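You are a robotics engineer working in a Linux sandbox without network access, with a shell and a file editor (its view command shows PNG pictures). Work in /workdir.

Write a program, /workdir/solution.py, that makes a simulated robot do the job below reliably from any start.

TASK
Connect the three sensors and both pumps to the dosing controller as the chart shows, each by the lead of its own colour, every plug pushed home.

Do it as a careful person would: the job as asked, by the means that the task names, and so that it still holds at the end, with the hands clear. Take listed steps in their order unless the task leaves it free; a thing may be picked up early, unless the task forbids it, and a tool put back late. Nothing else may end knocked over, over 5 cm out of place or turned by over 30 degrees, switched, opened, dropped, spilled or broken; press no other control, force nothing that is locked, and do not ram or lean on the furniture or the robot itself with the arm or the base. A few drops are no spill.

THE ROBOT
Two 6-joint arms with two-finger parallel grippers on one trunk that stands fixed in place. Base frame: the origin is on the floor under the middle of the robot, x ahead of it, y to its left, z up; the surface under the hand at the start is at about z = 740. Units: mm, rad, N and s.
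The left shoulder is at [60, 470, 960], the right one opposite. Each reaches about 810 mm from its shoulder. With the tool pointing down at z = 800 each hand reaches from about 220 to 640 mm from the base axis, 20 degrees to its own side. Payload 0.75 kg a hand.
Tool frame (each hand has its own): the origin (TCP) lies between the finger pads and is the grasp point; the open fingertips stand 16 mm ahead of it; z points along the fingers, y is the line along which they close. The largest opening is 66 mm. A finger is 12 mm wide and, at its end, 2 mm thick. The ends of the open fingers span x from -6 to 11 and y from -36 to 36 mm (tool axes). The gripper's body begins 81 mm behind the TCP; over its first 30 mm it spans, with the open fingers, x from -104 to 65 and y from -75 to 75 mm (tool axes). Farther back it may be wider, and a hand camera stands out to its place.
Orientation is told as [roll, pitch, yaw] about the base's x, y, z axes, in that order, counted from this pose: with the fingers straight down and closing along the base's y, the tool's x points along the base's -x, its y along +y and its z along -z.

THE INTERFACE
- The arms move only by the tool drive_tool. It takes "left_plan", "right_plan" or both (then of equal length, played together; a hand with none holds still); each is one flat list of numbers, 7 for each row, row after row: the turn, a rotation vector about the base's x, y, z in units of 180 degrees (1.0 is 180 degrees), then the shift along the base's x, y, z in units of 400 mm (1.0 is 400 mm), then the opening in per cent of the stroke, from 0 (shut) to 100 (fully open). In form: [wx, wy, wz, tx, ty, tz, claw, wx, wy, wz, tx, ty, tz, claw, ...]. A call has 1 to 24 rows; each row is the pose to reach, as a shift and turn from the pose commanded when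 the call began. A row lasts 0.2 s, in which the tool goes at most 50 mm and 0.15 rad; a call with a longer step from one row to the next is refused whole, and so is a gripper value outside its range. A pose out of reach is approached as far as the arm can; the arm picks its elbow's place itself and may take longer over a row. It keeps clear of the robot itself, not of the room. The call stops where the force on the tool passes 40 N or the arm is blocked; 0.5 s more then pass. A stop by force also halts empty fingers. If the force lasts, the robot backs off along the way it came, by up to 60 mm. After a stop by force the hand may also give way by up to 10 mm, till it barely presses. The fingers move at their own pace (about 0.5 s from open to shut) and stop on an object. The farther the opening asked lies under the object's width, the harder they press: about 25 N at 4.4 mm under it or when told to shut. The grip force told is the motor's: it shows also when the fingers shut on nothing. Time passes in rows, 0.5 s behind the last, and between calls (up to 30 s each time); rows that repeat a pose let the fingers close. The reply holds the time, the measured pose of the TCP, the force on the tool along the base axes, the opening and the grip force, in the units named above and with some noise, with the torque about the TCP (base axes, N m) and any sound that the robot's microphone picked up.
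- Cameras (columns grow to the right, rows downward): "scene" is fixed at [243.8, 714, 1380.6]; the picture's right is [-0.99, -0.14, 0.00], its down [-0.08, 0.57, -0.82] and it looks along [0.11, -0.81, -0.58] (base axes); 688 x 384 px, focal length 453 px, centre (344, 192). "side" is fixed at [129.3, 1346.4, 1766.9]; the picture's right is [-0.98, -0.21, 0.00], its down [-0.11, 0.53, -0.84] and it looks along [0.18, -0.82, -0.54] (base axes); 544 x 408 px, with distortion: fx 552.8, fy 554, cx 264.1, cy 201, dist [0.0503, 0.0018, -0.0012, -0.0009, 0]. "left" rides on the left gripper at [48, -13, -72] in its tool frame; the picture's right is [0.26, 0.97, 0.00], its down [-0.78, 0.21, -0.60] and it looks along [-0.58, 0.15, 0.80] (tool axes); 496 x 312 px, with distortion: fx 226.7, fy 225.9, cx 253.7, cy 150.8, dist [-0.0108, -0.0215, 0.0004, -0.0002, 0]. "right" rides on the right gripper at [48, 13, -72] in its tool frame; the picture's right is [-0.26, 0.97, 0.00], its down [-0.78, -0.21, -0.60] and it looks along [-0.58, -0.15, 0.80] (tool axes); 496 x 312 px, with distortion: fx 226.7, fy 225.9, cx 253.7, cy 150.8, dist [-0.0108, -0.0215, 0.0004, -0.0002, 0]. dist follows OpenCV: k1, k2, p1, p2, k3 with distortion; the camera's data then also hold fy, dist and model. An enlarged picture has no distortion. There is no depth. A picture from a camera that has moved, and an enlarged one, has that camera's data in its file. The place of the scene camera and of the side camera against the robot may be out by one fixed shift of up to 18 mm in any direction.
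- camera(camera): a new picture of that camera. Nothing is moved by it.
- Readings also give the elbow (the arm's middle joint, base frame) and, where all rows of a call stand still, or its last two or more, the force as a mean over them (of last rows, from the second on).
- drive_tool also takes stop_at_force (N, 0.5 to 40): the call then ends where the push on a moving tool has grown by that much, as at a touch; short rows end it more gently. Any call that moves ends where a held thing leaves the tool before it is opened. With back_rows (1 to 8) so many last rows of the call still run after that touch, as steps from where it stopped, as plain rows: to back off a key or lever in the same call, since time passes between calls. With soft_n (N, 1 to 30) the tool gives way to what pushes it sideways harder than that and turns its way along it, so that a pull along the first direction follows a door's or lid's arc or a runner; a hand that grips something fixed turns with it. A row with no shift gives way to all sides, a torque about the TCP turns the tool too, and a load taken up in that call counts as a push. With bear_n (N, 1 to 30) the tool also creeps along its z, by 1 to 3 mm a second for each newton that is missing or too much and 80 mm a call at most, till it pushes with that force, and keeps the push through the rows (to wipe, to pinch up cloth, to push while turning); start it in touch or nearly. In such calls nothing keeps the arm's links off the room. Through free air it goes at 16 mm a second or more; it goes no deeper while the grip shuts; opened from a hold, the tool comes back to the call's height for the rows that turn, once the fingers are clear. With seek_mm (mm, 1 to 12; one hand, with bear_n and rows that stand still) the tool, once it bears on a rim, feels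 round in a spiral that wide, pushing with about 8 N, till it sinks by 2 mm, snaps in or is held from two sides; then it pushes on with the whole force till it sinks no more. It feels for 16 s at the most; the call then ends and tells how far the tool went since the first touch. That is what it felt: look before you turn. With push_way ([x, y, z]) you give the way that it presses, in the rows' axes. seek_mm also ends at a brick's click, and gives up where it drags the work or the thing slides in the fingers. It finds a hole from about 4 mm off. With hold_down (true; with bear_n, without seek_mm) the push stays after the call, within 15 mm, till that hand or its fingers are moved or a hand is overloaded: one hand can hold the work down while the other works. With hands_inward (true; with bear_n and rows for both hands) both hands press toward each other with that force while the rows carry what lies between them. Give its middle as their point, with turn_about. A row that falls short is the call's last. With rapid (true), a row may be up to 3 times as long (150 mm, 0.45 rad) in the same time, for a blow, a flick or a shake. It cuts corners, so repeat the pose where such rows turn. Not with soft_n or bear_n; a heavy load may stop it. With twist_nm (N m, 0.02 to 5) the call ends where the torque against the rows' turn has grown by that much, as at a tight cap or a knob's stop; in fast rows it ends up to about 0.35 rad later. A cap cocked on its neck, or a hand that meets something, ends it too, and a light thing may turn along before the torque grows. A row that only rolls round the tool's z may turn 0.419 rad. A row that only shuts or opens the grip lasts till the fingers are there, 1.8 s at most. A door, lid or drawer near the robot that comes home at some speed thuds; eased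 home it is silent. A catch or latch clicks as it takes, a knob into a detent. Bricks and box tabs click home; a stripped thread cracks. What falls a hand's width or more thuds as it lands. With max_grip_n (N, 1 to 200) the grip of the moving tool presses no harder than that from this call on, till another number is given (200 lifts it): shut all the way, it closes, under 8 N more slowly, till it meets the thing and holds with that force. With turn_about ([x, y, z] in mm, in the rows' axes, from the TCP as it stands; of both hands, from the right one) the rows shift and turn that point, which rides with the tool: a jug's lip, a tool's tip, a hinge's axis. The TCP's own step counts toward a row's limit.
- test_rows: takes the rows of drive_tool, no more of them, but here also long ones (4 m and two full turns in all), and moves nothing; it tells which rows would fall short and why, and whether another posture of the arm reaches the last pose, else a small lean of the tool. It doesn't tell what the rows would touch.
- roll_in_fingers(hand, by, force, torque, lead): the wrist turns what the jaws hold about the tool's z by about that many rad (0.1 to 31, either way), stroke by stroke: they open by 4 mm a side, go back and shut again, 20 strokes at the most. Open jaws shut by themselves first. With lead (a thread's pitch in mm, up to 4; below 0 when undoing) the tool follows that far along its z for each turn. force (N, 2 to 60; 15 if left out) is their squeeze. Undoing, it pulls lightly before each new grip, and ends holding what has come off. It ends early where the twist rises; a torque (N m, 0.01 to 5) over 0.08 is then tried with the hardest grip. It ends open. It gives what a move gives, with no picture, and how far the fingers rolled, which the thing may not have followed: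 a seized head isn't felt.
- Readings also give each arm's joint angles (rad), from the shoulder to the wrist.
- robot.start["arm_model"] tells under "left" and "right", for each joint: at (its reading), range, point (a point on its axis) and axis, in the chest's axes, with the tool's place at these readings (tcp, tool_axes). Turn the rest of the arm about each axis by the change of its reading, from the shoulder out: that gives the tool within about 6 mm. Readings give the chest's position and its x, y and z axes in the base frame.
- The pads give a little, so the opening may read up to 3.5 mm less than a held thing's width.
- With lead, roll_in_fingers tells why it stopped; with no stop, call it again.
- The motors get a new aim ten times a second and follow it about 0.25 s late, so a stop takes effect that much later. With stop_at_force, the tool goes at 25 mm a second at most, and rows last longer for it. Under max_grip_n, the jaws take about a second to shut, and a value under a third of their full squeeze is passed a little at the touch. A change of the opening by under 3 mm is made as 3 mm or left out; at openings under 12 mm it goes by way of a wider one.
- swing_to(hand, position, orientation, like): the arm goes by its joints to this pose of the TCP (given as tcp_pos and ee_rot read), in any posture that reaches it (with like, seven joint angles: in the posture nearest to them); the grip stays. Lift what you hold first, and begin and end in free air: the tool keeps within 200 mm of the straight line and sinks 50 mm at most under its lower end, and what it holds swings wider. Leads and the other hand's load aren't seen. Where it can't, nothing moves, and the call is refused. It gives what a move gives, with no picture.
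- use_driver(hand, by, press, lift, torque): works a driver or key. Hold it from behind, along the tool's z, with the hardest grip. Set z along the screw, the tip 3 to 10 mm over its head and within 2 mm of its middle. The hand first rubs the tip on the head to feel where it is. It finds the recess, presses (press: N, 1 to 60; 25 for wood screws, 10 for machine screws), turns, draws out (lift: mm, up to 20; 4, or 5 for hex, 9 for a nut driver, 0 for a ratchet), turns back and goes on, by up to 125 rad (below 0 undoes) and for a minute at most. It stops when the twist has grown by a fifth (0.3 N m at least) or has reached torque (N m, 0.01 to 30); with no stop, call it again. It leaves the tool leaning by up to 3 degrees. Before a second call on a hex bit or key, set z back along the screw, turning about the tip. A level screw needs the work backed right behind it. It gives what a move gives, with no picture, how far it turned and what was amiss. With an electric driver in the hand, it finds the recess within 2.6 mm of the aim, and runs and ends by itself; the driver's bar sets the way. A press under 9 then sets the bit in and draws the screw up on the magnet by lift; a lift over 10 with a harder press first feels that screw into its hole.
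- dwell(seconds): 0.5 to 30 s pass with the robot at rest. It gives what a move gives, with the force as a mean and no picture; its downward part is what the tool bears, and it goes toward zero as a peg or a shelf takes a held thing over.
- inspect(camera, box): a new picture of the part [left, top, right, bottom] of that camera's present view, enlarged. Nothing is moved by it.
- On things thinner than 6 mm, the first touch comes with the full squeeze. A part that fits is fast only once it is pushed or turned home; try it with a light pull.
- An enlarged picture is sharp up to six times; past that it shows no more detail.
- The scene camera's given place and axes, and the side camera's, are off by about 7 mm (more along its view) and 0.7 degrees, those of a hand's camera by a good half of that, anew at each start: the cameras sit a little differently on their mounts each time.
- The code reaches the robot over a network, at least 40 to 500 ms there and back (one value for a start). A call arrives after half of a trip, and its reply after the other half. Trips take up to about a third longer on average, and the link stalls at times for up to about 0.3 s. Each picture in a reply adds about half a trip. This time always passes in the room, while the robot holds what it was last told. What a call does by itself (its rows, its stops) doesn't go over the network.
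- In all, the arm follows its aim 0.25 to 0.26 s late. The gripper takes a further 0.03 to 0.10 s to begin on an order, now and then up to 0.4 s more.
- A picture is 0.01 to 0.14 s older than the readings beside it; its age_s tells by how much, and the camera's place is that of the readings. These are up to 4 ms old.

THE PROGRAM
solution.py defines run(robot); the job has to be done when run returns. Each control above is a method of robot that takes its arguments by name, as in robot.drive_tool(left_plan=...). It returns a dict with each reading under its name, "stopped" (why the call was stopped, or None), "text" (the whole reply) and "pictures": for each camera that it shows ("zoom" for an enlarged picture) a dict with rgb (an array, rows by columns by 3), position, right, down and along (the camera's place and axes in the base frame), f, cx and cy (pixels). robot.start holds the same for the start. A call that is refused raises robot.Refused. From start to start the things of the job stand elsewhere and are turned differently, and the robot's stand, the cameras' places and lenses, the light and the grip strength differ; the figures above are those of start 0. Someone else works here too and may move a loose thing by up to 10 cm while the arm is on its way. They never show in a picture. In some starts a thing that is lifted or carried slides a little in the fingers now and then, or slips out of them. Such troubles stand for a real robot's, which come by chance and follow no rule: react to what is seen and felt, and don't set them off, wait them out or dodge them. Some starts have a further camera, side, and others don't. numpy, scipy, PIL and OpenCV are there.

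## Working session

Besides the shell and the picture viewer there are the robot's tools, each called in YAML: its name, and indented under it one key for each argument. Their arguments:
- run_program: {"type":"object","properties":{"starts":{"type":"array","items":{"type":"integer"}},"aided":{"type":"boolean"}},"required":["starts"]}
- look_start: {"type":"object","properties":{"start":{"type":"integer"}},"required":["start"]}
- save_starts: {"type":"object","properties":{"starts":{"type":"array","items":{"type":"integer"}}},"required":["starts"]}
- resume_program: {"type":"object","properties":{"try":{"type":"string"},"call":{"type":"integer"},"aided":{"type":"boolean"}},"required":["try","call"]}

Start 0 reads:
t: 0.0
left_tcp_pos: [316.2, 159.5, 1086.4]
left_ee_rot: [0.01, 0.007, -0.002]
left_ft_force: [-0.5, 0.6, 0.1]
left_torque: [-0.06, -0.03, -0.02]
left_grip_width: 66.1
left_grasp_force: 0.0
left_joint angles: [0.88, 0.164, 0.0, 1.272, 0.0, 1.717, 0.878]
left_elbow: [129.1, 386.9, 1245.9]
right_tcp_pos: [281.0, -70.9, 1048.5]
right_ee_rot: [-0.013, 0.007, 0.002]
right_ft_force: [-0.5, -0.6, 0.6]
right_torque: [0.01, -0.03, 0.01]
right_grip_width: 66.1
right_grasp_force: 0.0
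right_joint angles: [1.065, 0.354, 0.0, 1.124, 0.0, 1.677, 1.061]
right_elbow: [138.0, -329.9, 1221.0]
chest position: [0.0, 0.0, 960.2]
chest axes: [[1.0, 0.0, 0.0], [0.0, 1.0, 0.0], [0.0, 0.0, 1.0]]
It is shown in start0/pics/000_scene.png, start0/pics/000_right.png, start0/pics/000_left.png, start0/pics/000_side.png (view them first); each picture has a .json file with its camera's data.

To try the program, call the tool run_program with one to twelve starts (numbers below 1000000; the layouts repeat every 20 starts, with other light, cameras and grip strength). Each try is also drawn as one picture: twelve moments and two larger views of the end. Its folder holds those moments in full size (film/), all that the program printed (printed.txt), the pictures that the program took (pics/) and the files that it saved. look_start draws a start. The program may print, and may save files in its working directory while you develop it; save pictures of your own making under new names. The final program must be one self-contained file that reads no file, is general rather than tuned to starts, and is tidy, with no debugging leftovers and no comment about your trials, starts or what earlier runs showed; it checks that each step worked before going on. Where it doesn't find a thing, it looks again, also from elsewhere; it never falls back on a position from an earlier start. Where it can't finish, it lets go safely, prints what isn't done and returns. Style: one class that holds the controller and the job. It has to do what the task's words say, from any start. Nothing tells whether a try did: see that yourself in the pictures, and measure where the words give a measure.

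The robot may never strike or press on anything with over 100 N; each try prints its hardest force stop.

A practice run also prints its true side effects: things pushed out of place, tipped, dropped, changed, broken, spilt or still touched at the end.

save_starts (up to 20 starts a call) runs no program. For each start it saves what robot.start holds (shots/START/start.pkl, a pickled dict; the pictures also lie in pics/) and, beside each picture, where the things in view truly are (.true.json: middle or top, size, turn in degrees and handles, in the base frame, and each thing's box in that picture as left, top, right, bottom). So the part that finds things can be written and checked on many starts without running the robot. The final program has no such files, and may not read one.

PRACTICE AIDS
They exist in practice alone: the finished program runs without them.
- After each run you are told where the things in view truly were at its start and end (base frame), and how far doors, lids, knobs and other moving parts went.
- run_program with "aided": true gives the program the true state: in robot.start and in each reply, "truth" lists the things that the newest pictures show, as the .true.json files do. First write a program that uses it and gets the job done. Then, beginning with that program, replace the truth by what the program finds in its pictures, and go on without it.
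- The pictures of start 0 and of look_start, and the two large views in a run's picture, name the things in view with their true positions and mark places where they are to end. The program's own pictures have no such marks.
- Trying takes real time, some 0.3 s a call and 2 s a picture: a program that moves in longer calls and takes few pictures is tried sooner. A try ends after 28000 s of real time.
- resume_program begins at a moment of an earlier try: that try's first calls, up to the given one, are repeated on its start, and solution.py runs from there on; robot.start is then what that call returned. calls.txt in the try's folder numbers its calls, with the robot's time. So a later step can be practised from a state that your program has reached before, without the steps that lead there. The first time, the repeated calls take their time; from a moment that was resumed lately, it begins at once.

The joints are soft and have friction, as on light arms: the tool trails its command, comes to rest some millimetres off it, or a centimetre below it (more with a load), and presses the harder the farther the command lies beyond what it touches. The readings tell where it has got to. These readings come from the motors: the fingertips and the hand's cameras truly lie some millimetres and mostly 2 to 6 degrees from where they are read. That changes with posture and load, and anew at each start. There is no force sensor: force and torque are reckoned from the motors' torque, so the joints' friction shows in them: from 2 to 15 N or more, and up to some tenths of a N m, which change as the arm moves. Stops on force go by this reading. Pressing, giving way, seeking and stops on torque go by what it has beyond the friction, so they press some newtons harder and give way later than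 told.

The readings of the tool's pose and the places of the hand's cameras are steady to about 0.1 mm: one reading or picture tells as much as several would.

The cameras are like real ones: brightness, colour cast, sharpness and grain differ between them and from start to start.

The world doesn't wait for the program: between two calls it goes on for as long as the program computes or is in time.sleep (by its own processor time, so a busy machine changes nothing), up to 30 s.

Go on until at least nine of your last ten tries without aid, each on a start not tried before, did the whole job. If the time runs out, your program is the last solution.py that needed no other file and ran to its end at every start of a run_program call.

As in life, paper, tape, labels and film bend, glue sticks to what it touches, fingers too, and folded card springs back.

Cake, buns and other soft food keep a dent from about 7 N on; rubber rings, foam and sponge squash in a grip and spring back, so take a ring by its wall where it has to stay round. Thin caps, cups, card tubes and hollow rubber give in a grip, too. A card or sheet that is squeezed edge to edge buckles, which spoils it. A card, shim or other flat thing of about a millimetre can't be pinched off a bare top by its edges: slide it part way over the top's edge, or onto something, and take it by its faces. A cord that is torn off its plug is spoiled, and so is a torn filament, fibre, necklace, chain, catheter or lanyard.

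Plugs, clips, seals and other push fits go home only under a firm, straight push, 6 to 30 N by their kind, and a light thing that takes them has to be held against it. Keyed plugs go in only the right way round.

```bash
cd /workdir; ls -laR . | head -50; cat start0/pics/*.json; nproc; free -g; python3 -V; python3 -c "import cv2, scipy, numpy; print(cv2.__version__, scipy.__version__, numpy.__version__)"; pip list 2>/dev/null
```

```text
.:
total 16
drwxr-xr-x  4 agent agent 4096 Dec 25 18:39 .
drwxr-xr-x 22 root  root  4096 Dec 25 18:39 ..
drwxr-xr-x  2 agent agent 4096 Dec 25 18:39 pics
drwxr-xr-x  3 agent agent 4096 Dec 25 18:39 start0

./pics:
total 8
drwxr-xr-x 2 agent agent 4096 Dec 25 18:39 .
drwxr-xr-x 4 agent agent 4096 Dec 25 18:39 ..

./start0:
total 12
drwxr-xr-x 3 agent agent 4096 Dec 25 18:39 .
drwxr-xr-x 4 agent agent 4096 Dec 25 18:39 ..
drwxr-xr-x 2 agent agent 4096 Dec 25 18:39 pics

./start0/pics:
total 1216
drwxr-xr-x 2 agent agent   4096 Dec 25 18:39 .
drwxr-xr-x 3 agent agent   4096 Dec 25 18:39 ..
-rw-r--r-- 1 agent agent    274 Jan  1  1970 000_left.json
-rw-r--r-- 1 agent agent 245978 Jan  1  1970 000_left.png
-rw-r--r-- 1 agent agent    274 Jan  1  1970 000_right.json
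-rw-r--r-- 1 agent agent 225508 Jan  1  1970 000_right.png
-rw-r--r-- 1 agent agent    197 Jan  1  1970 000_scene.json
-rw-r--r-- 1 agent agent 379849 Jan  1  1970 000_scene.png
-rw-r--r-- 1 agent agent    276 Jan  1  1970 000_side.json
-rw-r--r-- 1 agent agent 360261 Jan  1  1970 000_side.png
{"position": [269.5, 145.0, 1159.0], "right": [-0.2552, 0.9668, 0.012], "down": [0.7799, 0.1984, 0.5936], "along": [0.5715, 0.1608, -0.8046], "f": 226.7, "cx": 253.7, "cy": 150.8, "fy": 225.9, "dist": [-0.0108, -0.0215, 0.0004, -0.0002, 0], "model": "radial", "age_s": 0.04}{"position": [233.1, -57.5, 1121.6], "right": [0.2532, 0.9673, -0.012], "down": [0.7795, -0.1967, 0.5948], "along": [0.573, -0.16, -0.8038], "f": 226.7, "cx": 253.7, "cy": 150.8, "fy": 225.9, "dist": [-0.0108, -0.0215, 0.0004, -0.0002, 0], "model": "radial", "age_s": 0.043}{"position": [243.8, 714.0, 1380.6], "right": [-0.9906, -0.1368, 0.0], "down": [-0.0791, 0.5724, -0.8162], "along": [0.1117, -0.8085, -0.5778], "f": 452.6, "cx": 344.0, "cy": 192.0, "age_s": 0.082}{"position": [129.3, 1346.4, 1766.9], "right": [-0.9773, -0.2121, 0.0], "down": [-0.1146, 0.528, -0.8414], "along": [0.1785, -0.8223, -0.5403], "f": 552.8, "cx": 264.1, "cy": 201.0, "fy": 554.0, "dist": [0.0503, 0.0018, -0.0012, -0.0009, 0], "model": "radial", "age_s": 0.087}2
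               total        used        free      shared  buff/cache   available
Mem:               3           0           3           0           0           3
Swap:              0           0           0
Python 3.13.15
4.12.0 1.16.1 2.3.5
```

View /workdir/start0/pics/000_scene.png

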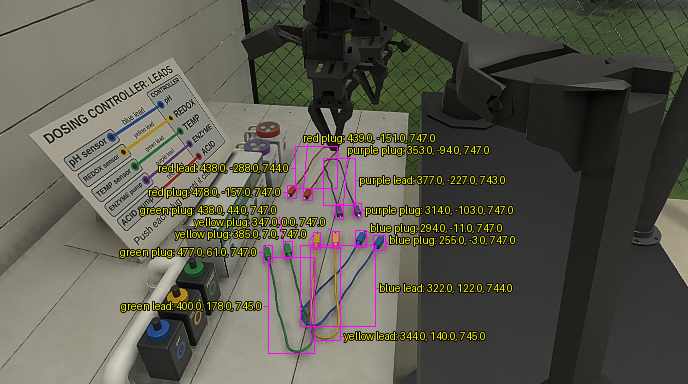

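View /workdir/start0/pics/000_right.png

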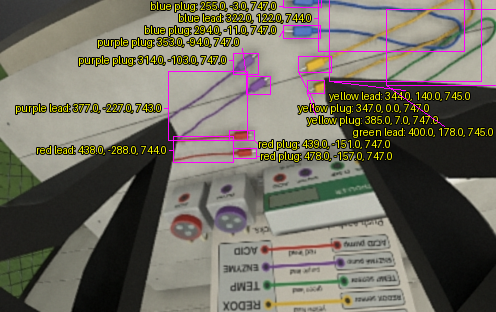

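View /workdir/start0/pics/000_left.png

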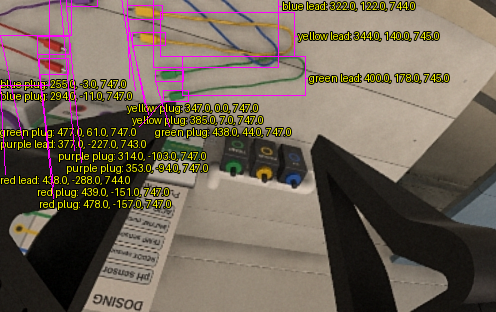

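View /workdir/start0/pics/000_side.png

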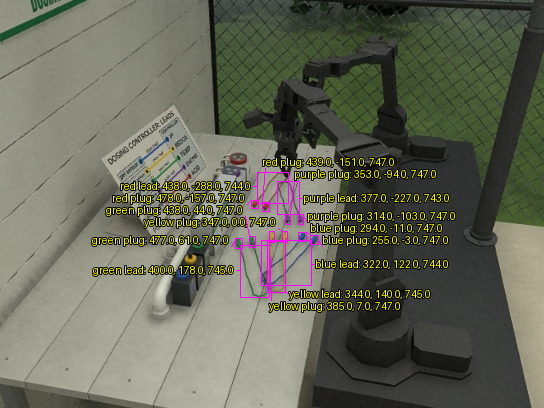

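save_starts:
  starts: [0,1,2,3,4,5,6,7,8,9,10,11,12,13,14,15,16,17,18,19]

```text
shots/0: start.pkl, pics/000_scene.true.json, pics/000_right.true.json, pics/000_left.true.json, pics/000_side.true.json
shots/1: start.pkl, pics/000_scene.true.json, pics/000_right.true.json, pics/000_left.true.json, pics/000_side.true.json
shots/2: start.pkl, pics/000_scene.true.json, pics/000_right.true.json, pics/000_left.true.json, pics/000_side.true.json
shots/3: start.pkl, pics/000_scene.true.json, pics/000_right.true.json, pics/000_left.true.json, pics/000_side.true.json
shots/4: start.pkl, pics/000_scene.true.json, pics/000_right.true.json, pics/000_left.true.json, pics/000_side.true.json
shots/5: start.pkl, pics/000_scene.true.json, pics/000_right.true.json, pics/000_left.true.json, pics/000_side.true.json
shots/6: start.pkl, pics/000_scene.true.json, pics/000_right.true.json, pics/000_left.true.json, pics/000_side.true.json
shots/7: start.pkl, pics/000_scene.true.json, pics/000_right.true.json, pics/000_left.true.json, pics/000_side.true.json
shots/8: start.pkl, pics/000_scene.true.json, pics/000_right.true.json, pics/000_left.true.json, pics/000_side.true.json
shots/9: start.pkl, pics/000_scene.true.json, pics/000_right.true.json, pics/000_left.true.json, pics/000_side.true.json
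shots/10: start.pkl, pics/000_scene.true.json, pics/000_right.true.json, pics/000_left.true.json, pics/000_side.true.json
shots/11: start.pkl, pics/000_scene.true.json, pics/000_right.true.json, pics/000_left.true.json, pics/000_side.true.json
shots/12: start.pkl, pics/000_scene.true.json, pics/000_right.true.json, pics/000_left.true.json, pics/000_side.true.json
shots/13: start.pkl, pics/000_scene.true.json, pics/000_right.true.json, pics/000_left.true.json, pics/000_side.true.json
shots/14: start.pkl, pics/000_scene.true.json, pics/000_right.true.json, pics/000_left.true.json, pics/000_side.true.json
shots/15: start.pkl, pics/000_scene.true.json, pics/000_right.true.json, pics/000_left.true.json, pics/000_side.true.json
shots/16: start.pkl, pics/000_scene.true.json, pics/000_right.true.json, pics/000_left.true.json, pics/000_side.true.json
shots/17: start.pkl, pics/000_scene.true.json, pics/000_right.true.json, pics/000_left.true.json, pics/000_side.true.json
shots/18: start.pkl, pics/000_scene.true.json, pics/000_right.true.json, pics/000_left.true.json, pics/000_side.true.json
shots/19: start.pkl, pics/000_scene.true.json, pics/000_right.true.json, pics/000_left.true.json, pics/000_side.true.json
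```

```bash
cd /workdir; ls shots/0 shots/0/pics; cat shots/0/pics/000_scene.true.json; echo; cat shots/0/pics/000_left.true.json; python3 -c "
import pickle
s=pickle.load(open('shots/0/start.pkl','rb'))
for k,v in s.items():
    if k=='pictures':
        for c,p in v.items(): print(c,{kk:(vv.shape if kk=='rgb' else vv) for kk,vv in p.items()})
    else: print(k,v)
"
```

```text
shots/0:
pics
start.pkl

shots/0/pics:
000_left.json
000_left.png
000_left.true.json
000_right.json
000_right.png
000_right.true.json
000_scene.json
000_scene.png
000_scene.true.json
000_side.json
000_side.png
000_side.true.json
{"time_s": 0.0, "things": [{"name": "blue lead", "centre": [322.0, 122.0, 744.0], "corners": [[263.0, 20.0, 747.0], [300.0, 12.0, 747.0], [374.0, 207.0, 749.0], [346.0, 221.0, 746.0]], "top_z": 749.0, "box": [300, 245, 375, 326]}, {"name": "blue plug", "centre": [255.0, -3.0, 747.0], "size": [14.0, 14.0, 52.0], "yaw": 136.0, "tilt": 90, "foot_top_z": [740.0, 754.0], "box": [373, 235, 385, 250]}, {"name": "blue plug", "centre": [294.0, -11.0, 747.0], "size": [14.0, 14.0, 52.0], "yaw": -164.0, "tilt": 90, "foot_top_z": [740.0, 754.0], "box": [355, 230, 366, 247]}, {"name": "yellow lead", "centre": [344.0, 140.0, 745.0], "corners": [[312.0, 234.0, 743.0], [343.0, 24.0, 747.0], [382.0, 31.0, 747.0], [340.0, 240.0, 742.0]], "top_z": 748.0, "box": [310, 247, 340, 340]}, {"name": "yellow plug", "centre": [347.0, 0.0, 747.0], "size": [14.0, 14.0, 52.0], "yaw": -61.0, "tilt": 90, "foot_top_z": [740.0, 754.0], "box": [332, 231, 339, 248]}, {"name": "yellow plug", "centre": [385.0, 7.0, 747.0], "size": [14.0, 14.0, 52.0], "yaw": -67.0, "tilt": 90, "foot_top_z": [740.0, 754.0], "box": [313, 232, 320, 249]}, {"name": "green lead", "centre": [400.0, 178.0, 745.0], "corners": [[344.0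, 263.0, 754.0], [429.0, 66.0, 747.0], [466.0, 83.0, 747.0], [374.0, 277.0, 747.0]], "top_z": 754.0, "box": [268, 257, 314, 353]}, {"name": "green plug", "centre": [438.0, 44.0, 747.0], "size": [14.0, 14.0, 52.0], "yaw": 14.0, "tilt": 90, "foot_top_z": [740.0, 754.0], "box": [283, 241, 292, 258]}, {"name": "green plug", "centre": [477.0, 61.0, 747.0], "size": [14.0, 14.0, 52.0], "yaw": 26.0, "tilt": 90, "foot_top_z": [740.0, 754.0], "box": [263, 245, 272, 262]}, {"name": "purple lead", "centre": [377.0, -227.0, 743.0], "corners": [[321.0, -124.0, 747.0], [396.0, -328.0, 742.0], [425.0, -314.0, 742.0], [360.0, -115.0, 747.0]], "top_z": 747.0, "box": [323, 158, 355, 205]}, {"name": "purple plug", "centre": [314.0, -103.0, 747.0], "size": [14.0, 14.0, 48.0], "yaw": 117.0, "tilt": 90, "foot_top_z": [740.0, 754.0], "box": [353, 203, 361, 217]}, {"name": "purple plug", "centre": [353.0, -94.0, 747.0], "size": [14.0, 14.0, 48.0], "yaw": -50.0, "tilt": 90, "foot_top_z": [740.0, 754.0], "box": [335, 204, 343, 219]}, {"name": "red lead", "centre": [438.0, -288.0, 744.0], "corners": [[406.0, -380.0, 743.0], [438.0, -388.0, 742.0], [475.0, -178.0, 747.0], [435.0, -172.0, 747.0]], "top_z": 747.0, "box": [295, 146, 337, 188]}, {"name": "red plug", "centre": [439.0, -151.0, 747.0], "size": [14.0, 14.0, 48.0], "yaw": -129.0, "tilt": 90, "foot_top_z": [740.0, 754.0], "box": [303, 188, 312, 200]}, {"name": "red plug", "centre": [478.0, -157.0, 747.0], "size": [14.0, 14.0, 48.0], "yaw": 177.0, "tilt": 90, "foot_top_z": [740.0, 754.0], "box": [287, 185, 296, 198]}]}
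{"time_s": 0.0, "things": [{"name": "blue lead", "centre": [322.0, 122.0, 744.0], "corners": [[263.0, 20.0, 747.0], [300.0, 12.0, 747.0], [374.0, 207.0, 749.0], [346.0, 221.0, 746.0]], "top_z": 749.0, "box": [153, -50, 278, 67]}, {"name": "blue plug", "centre": [255.0, -3.0, 747.0], "size": [14.0, 14.0, 52.0], "yaw": 136.0, "tilt": 90, "foot_top_z": [740.0, 754.0], "box": [126, -76, 166, -43]}, {"name": "blue plug", "centre": [294.0, -11.0, 747.0], "size": [14.0, 14.0, 52.0], "yaw": -164.0, "tilt": 90, "foot_top_z": [740.0, 754.0], "box": [119, -44, 156, -16]}, {"name": "yellow lead", "centre": [344.0, 140.0, 745.0], "corners": [[312.0, 234.0, 743.0], [343.0, 24.0, 747.0], [382.0, 31.0, 747.0], [340.0, 240.0, 742.0]], "top_z": 748.0, "box": [160, 12, 294, 56]}, {"name": "yellow plug", "centre": [347.0, 0.0, 747.0], "size": [14.0, 14.0, 52.0], "yaw": -61.0, "tilt": 90, "foot_top_z": [740.0, 754.0], "box": [127, 5, 162, 19]}, {"name": "yellow plug", "centre": [385.0, 7.0, 747.0], "size": [14.0, 14.0, 52.0], "yaw": -67.0, "tilt": 90, "foot_top_z": [740.0, 754.0], "box": [132, 32, 165, 45]}, {"name": "green lead", "centre": [400.0, 178.0, 745.0], "corners": [[344.0, 263.0, 754.0], [429.0, 66.0, 747.0], [466.0, 83.0, 747.0], [374.0, 277.0, 747.0]], "top_z": 754.0, "box": [182, 56, 305, 95]}, {"name": "green plug", "centre": [438.0, 44.0, 747.0], "size": [14.0, 14.0, 52.0], "yaw": 14.0, "tilt": 90, "foot_top_z": [740.0, 754.0], "box": [155, 70, 183, 81]}, {"name": "green plug", "centre": [477.0, 61.0, 747.0], "size": [14.0, 14.0, 52.0], "yaw": 26.0, "tilt": 90, "foot_top_z": [740.0, 754.0], "box": [163, 90, 188, 101]}, {"name": "purple lead", "centre": [377.0, -227.0, 743.0], "corners": [[321.0, -124.0, 747.0], [396.0, -328.0, 742.0], [425.0, -314.0, 742.0], [360.0, -115.0, 747.0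]], "top_z": 747.0, "box": [-27, -31, 71, 35]}, {"name": "purple plug", "centre": [314.0, -103.0, 747.0], "size": [14.0, 14.0, 48.0], "yaw": 117.0, "tilt": 90, "foot_top_z": [740.0, 754.0], "box": [58, -39, 90, -22]}, {"name": "purple plug", "centre": [353.0, -94.0, 747.0], "size": [14.0, 14.0, 48.0], "yaw": -50.0, "tilt": 90, "foot_top_z": [740.0, 754.0], "box": [66, -8, 97, 6]}, {"name": "red lead", "centre": [438.0, -288.0, 744.0], "corners": [[406.0, -380.0, 743.0], [438.0, -388.0, 742.0], [475.0, -178.0, 747.0], [435.0, -172.0, 747.0]], "top_z": 747.0, "box": [-38, -23, 49, 85]}, {"name": "red plug", "centre": [439.0, -151.0, 747.0], "size": [14.0, 14.0, 48.0], "yaw": -129.0, "tilt": 90, "foot_top_z": [740.0, 754.0], "box": [37, 36, 69, 54]}, {"name": "red plug", "centre": [478.0, -157.0, 747.0], "size": [14.0, 14.0, 48.0], "yaw": 177.0, "tilt": 90, "foot_top_z": [740.0, 754.0], "box": [39, 58, 68, 74]}]}stopped None
text t: 0.0
left_tcp_pos: [316.2, 159.5, 1086.4]
left_ee_rot: [0.01, 0.007, -0.002]
left_ft_force: [-0.5, 0.6, 0.1]
left_torque: [-0.06, -0.03, -0.02]
left_grip_width: 66.1
left_grasp_force: 0.0
left_joint angles: [0.88, 0.164, 0.0, 1.272, 0.0, 1.717, 0.878]
left_elbow: [129.1, 386.9, 1245.9]
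right_tcp_pos: [281.0, -70.9, 1048.5]
right_ee_rot: [-0.013, 0.007, 0.002]
right_ft_force: [-0.5, -0.6, 0.6]
right_torque: [0.01, -0.03, 0.01]
right_grip_width: 66.1
right_grasp_force: 0.0
right_joint angles: [1.065, 0.354, 0.0, 1.124, 0.0, 1.677, 1.061]
right_elbow: [138.0, -329.9, 1221.0]
chest position: [0.0, 0.0, 960.2]
chest axes: [[1.0, 0.0, 0.0], [0.0, 1.0, 0.0], [0.0, 0.0, 1.0]]
t 0.0
left_tcp_pos [316.2, 159.5, 1086.4]
left_ee_rot [0.01, 0.007, -0.002]
left_ft_force [-0.5, 0.6, 0.1]
left_torque [-0.06, -0.03, -0.02]
left_grip_width 66.1
left_grasp_force 0.0
left_joint angles [0.88, 0.164, 0.0, 1.272, 0.0, 1.717, 0.878]
left_elbow [129.1, 386.9, 1245.9]
right_tcp_pos [281.0, -70.9, 1048.5]
right_ee_rot [-0.013, 0.007, 0.002]
right_ft_force [-0.5, -0.6, 0.6]
right_torque [0.01, -0.03, 0.01]
right_grip_width 66.1
right_grasp_force 0.0
right_joint angles [1.065, 0.354, 0.0, 1.124, 0.0, 1.677, 1.061]
right_elbow [138.0, -329.9, 1221.0]
chest position [0.0, 0.0, 960.2]
chest axes [[1.0, 0.0, 0.0], [0.0, 1.0, 0.0], [0.0, 0.0, 1.0]]
scene {'position': array([ 243.8,  714. , 1380.6]), 'right': array([-0.9906, -0.1368,  0.    ]), 'down': array([-0.0791,  0.5724, -0.8162]), 'along': array([ 0.1117, -0.8085, -0.5778]), 'f': 452.6, 'cx': 344.0, 'cy': 192.0, 'age_s': 0.082, 'rgb': (384, 688, 3)}
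right {'position': array([ 233.1,  -57.5, 1121.6]), 'right': array([ 0.2532,  0.9673, -0.012 ]), 'down': array([ 0.7795, -0.1967,  0.5948]), 'along': array([ 0.573 , -0.16  , -0.8038]), 'f': 226.7, 'cx': 253.7, 'cy': 150.8, 'fy': 225.9, 'dist': array([-0.0108, -0.0215,  0.0004, -0.0002,  0.    ]), 'model': 'radial', 'age_s': 0.043, 'rgb': (312, 496, 3)}
left {'position': array([ 269.5,  145. , 1159. ]), 'right': array([-0.2552,  0.9668,  0.012 ]), 'down': array([0.7799, 0.1984, 0.5936]), 'along': array([ 0.5715,  0.1608, -0.8046]), 'f': 226.7, 'cx': 253.7, 'cy': 150.8, 'fy': 225.9, 'dist': array([-0.0108, -0.0215,  0.0004, -0.0002,  0.    ]), 'model': 'radial', 'age_s': 0.04, 'rgb': (312, 496, 3)}
side {'position': array([ 129.3, 1346.4, 1766.9]), 'right': array([-0.9773, -0.2121,  0.    ]), 'down': array([-0.1146,  0.528 , -0.8414]), 'along': array([ 0.1785, -0.8223, -0.5403]), 'f': 552.8, 'cx': 264.1, 'cy': 201.0, 'fy': 554.0, 'dist': array([ 0.0503,  0.0018, -0.0012, -0.0009,  0.    ]), 'model': 'radial', 'age_s': 0.087, 'rgb': (408, 544, 3)}
arm_model {'left': {'at': [0.88034, 0.16441, 0.0, 1.27304, 0.00017, 1.7174, 0.8786], 'range': [[-3.05433, 3.05433], [-1.81514, 1.22173], [0.0, 0.0], [0.03491, 3.10669], [-3.05433, 3.05433], [-1.8326, 2.19911], [-3.05433, 3.05433]], 'point': [[60.0, 470.0, -48.0], [60.0, 470.0, 0.0], [60.0, 470.0, 0.0], [128.7, 386.9, 286.2], [254.9, 234.0, 312.8], [318.0, 157.6, 326.1], [317.1, 158.7, 221.4]], 'axis': [[0.0, 0.0, -1.0], [0.771, 0.6369, 0.0], [0.0, 0.0, 0.0], [0.771, 0.6369, 0.0], [-0.6312, 0.7641, -0.133], [0.771, 0.6369, -0.0001], [0.0086, -0.0102, 0.9999]], 'slides': [False, False, False, False, False, False, False], 'tcp': [316.4, 159.7, 126.4], 'tool_axes': [[-1.0, 0.001, 0.0078], [0.0011, 0.9999, 0.0102], [-0.0078, 0.0102, -0.9999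]]}, 'right': {'at': [1.065, 0.35448, 0.0, 1.12399, 0.0007, 1.67656, 1.06186], 'range': [[-3.05433, 3.05433], [-1.81514, 1.22173], [0.0, 0.0], [0.03491, 3.10669], [-3.05433, 3.05433], [-1.8326, 2.19911], [-3.05433, 3.05433]], 'point': [[60.0, -470.0, -48.1], [60.0, -470.0, 0.0], [60.0, -470.0, 0.0], [137.5, -330.0, 260.7], [234.0, -155.8, 279.1], [282.2, -68.7, 288.3], [281.5, -69.9, 183.6]], 'axis': [[0.0, 0.0, 1.0], [-0.8748, 0.4845, 0.0], [0.0, 0.0, 0.0], [-0.8748, 0.4845, 0.0], [0.4824, 0.8711, 0.0922], [-0.8748, 0.4844, 0.0007], [-0.0071, -0.0114, -0.9999]], 'slides': [False, False, False, False, False, False, False], 'tcp': [280.9, -71.0, 88.6], 'tool_axes': [[-1.0, -0.0023, 0.0064], [-0.0024, 0.9999, -0.0114], [-0.0063, -0.0114, -0.9999]]}}
```

```bash
cd /workdir; mkdir -p dev; cat > dev/montage.py <<'EOF'
import sys, pickle, numpy as np, cv2
def mont(imgs, cols):
    h=max(i.shape[0] for i in imgs); w=max(i.shape[1] for i in imgs)
    rows=(len(imgs)+cols-1)//cols
    out=np.zeros((rows*h,cols*w,3),np.uint8)
    for k,i in enumerate(imgs):
        r,c=divmod(k,cols); out[r*h:r*h+i.shape[0],c*w:c*w+i.shape[1]]=i
    return out
if __name__=='__main__':
    for part in range(2):
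        ims=[]
        for s in range(part*10,part*10+10):
            st=pickle.load(open(f'shots/{s}/start.pkl','rb'))
            im=st['pictures']['scene']['rgb'][:,:,::-1].copy()
            cv2.putText(im,str(s),(5,20),0,0.7,(0,0,255),2)
            ims.append(im)
            print(s, list(st['pictures']), st['pictures']['scene']['position'], st['left_tcp_pos'], st['right_tcp_pos'], st['chest position'], st['arm_model']['left']['point'][1])
        cv2.imwrite(f'dev/m{part}.png',mont(ims,3))
EOF
python3 dev/montage.py
```

```text
0 ['scene', 'right', 'left', 'side'] [ 243.8  714.  1380.6] [316.2, 159.5, 1086.4] [281.0, -70.9, 1048.5] [0.0, 0.0, 960.2] [60.0, 470.0, 0.0]
1 ['scene', 'right', 'left', 'side'] [ 330.2  803.2 1397.3] [328.1, 303.1, 1135.9] [286.4, -47.2, 1068.9] [0.0, 0.0, 960.1] [60.0, 470.0, 0.0]
2 ['scene', 'right', 'left', 'side'] [ 371.4 -697.4 1527. ] [322.3, 147.1, 1020.7] [332.9, -120.6, 1020.0] [0.1, 0.0, 960.0] [60.0, 470.0, 0.0]
3 ['scene', 'right', 'left', 'side'] [ 225.5 -947.7 1104.3] [321.4, 149.3, 1019.6] [366.9, -200.5, 1019.9] [0.0, -0.0, 960.1] [60.0, 470.0, 0.0]
4 ['scene', 'right', 'left', 'side'] [ 175.5  783.5 1386.6] [305.3, 180.2, 1104.2] [327.7, -134.0, 1020.0] [-0.1, 0.1, 960.1] [60.0, 470.0, 0.0]
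5 ['scene', 'right', 'left', 'side'] [ 211.5  866.8 1131.5] [337.1, 247.7, 1091.0] [285.4, -49.5, 1059.1] [0.1, 0.0, 960.0] [60.0, 470.0, 0.0]
6 ['scene', 'right', 'left', 'side'] [ 153.8 -670.2 1522.2] [413.4, 265.0, 1041.8] [285.8, -48.7, 1067.0] [-0.0, 0.0, 960.1] [60.0, 470.0, 0.0]
7 ['scene', 'right', 'left', 'side'] [ 267.9  846.  1090.3] [316.1, 160.4, 1103.5] [281.6, -68.1, 1066.4] [0.0, 0.2, 960.1] [60.0, 470.0, 0.0]
8 ['scene', 'right', 'left', 'side'] [ 131.1  775.8 1110.7] [378.4, 252.7, 1059.3] [336.4, -110.2, 1019.5] [-0.2, -0.1, 960.0] [60.0, 470.0, 0.0]
9 ['scene', 'right', 'left', 'side'] [ 140.4  775.7 1166.6] [318.5, 155.2, 1019.9] [327.8, -131.9, 1018.7] [-0.1, -0.1, 960.0] [60.0, 470.0, 0.0]
10 ['scene', 'right', 'left', 'side'] [ 294.1 -660.9 1481.5] [323.9, 142.3, 1019.6] [341.6, -91.7, 1019.6] [-0.0, 0.0, 960.0] [60.0, 470.0, 0.0]
11 ['scene', 'right', 'left', 'side'] [  86.5  687.5 1149.4] [285.0, 53.9, 1059.2] [348.5, -231.1, 1065.3] [0.1, 0.1, 960.0] [60.0, 470.0, 0.0]
12 ['scene', 'right', 'left', 'side'] [ 143.8  704.1 1363.9] [321.0, 150.2, 1020.3] [337.4, -107.2, 1019.3] [-0.1, 0.0, 960.2] [60.0, 470.0, 0.0]
13 ['scene', 'right', 'left', 'side'] [ 212.3 -739.7 1477.8] [346.2, 72.8, 1018.8] [330.1, -256.8, 1111.9] [-0.1, 0.1, 960.1] [60.0, 470.0, 0.0]
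14 ['scene', 'right', 'left', 'side'] [ 244.6  799.1 1114.2] [326.7, 137.4, 1062.2] [321.4, -149.5, 1020.7] [0.0, -0.2, 960.0] [60.0, 470.0, 0.0]
15 ['scene', 'right', 'left', 'side'] [   45.4 -1063.6  2106.4] [297.4, 193.5, 1092.3] [328.5, -131.8, 1019.9] [-0.0, -0.1, 960.0] [60.0, 470.0, 0.0]
16 ['scene', 'right', 'left', 'side'] [-213.   477.4 1438.2] [315.0, 162.4, 1044.8] [343.5, -85.0, 1018.9] [-0.3, 0.2, 959.8] [60.0, 470.0, 0.0]
17 ['scene', 'right', 'left', 'side'] [ 236.6 -702.  1533.7] [323.4, 144.0, 1019.6] [345.5, -75.2, 1018.0] [0.1, -0.0, 960.0] [60.0, 470.0, 0.0]
18 ['scene', 'right', 'left', 'side'] [ 266.2  661.7 1411.9] [326.5, 136.3, 1056.9] [309.4, -172.4, 1074.5] [0.1, -0.0, 960.0] [60.0, 470.0, 0.0]
19 ['scene', 'right', 'left', 'side'] [  32.9  797.5 1208.8] [308.4, 174.4, 1061.9] [284.9, -55.7, 1079.3] [-0.2, 0.2, 960.0] [60.0, 470.0, 0.0]
```

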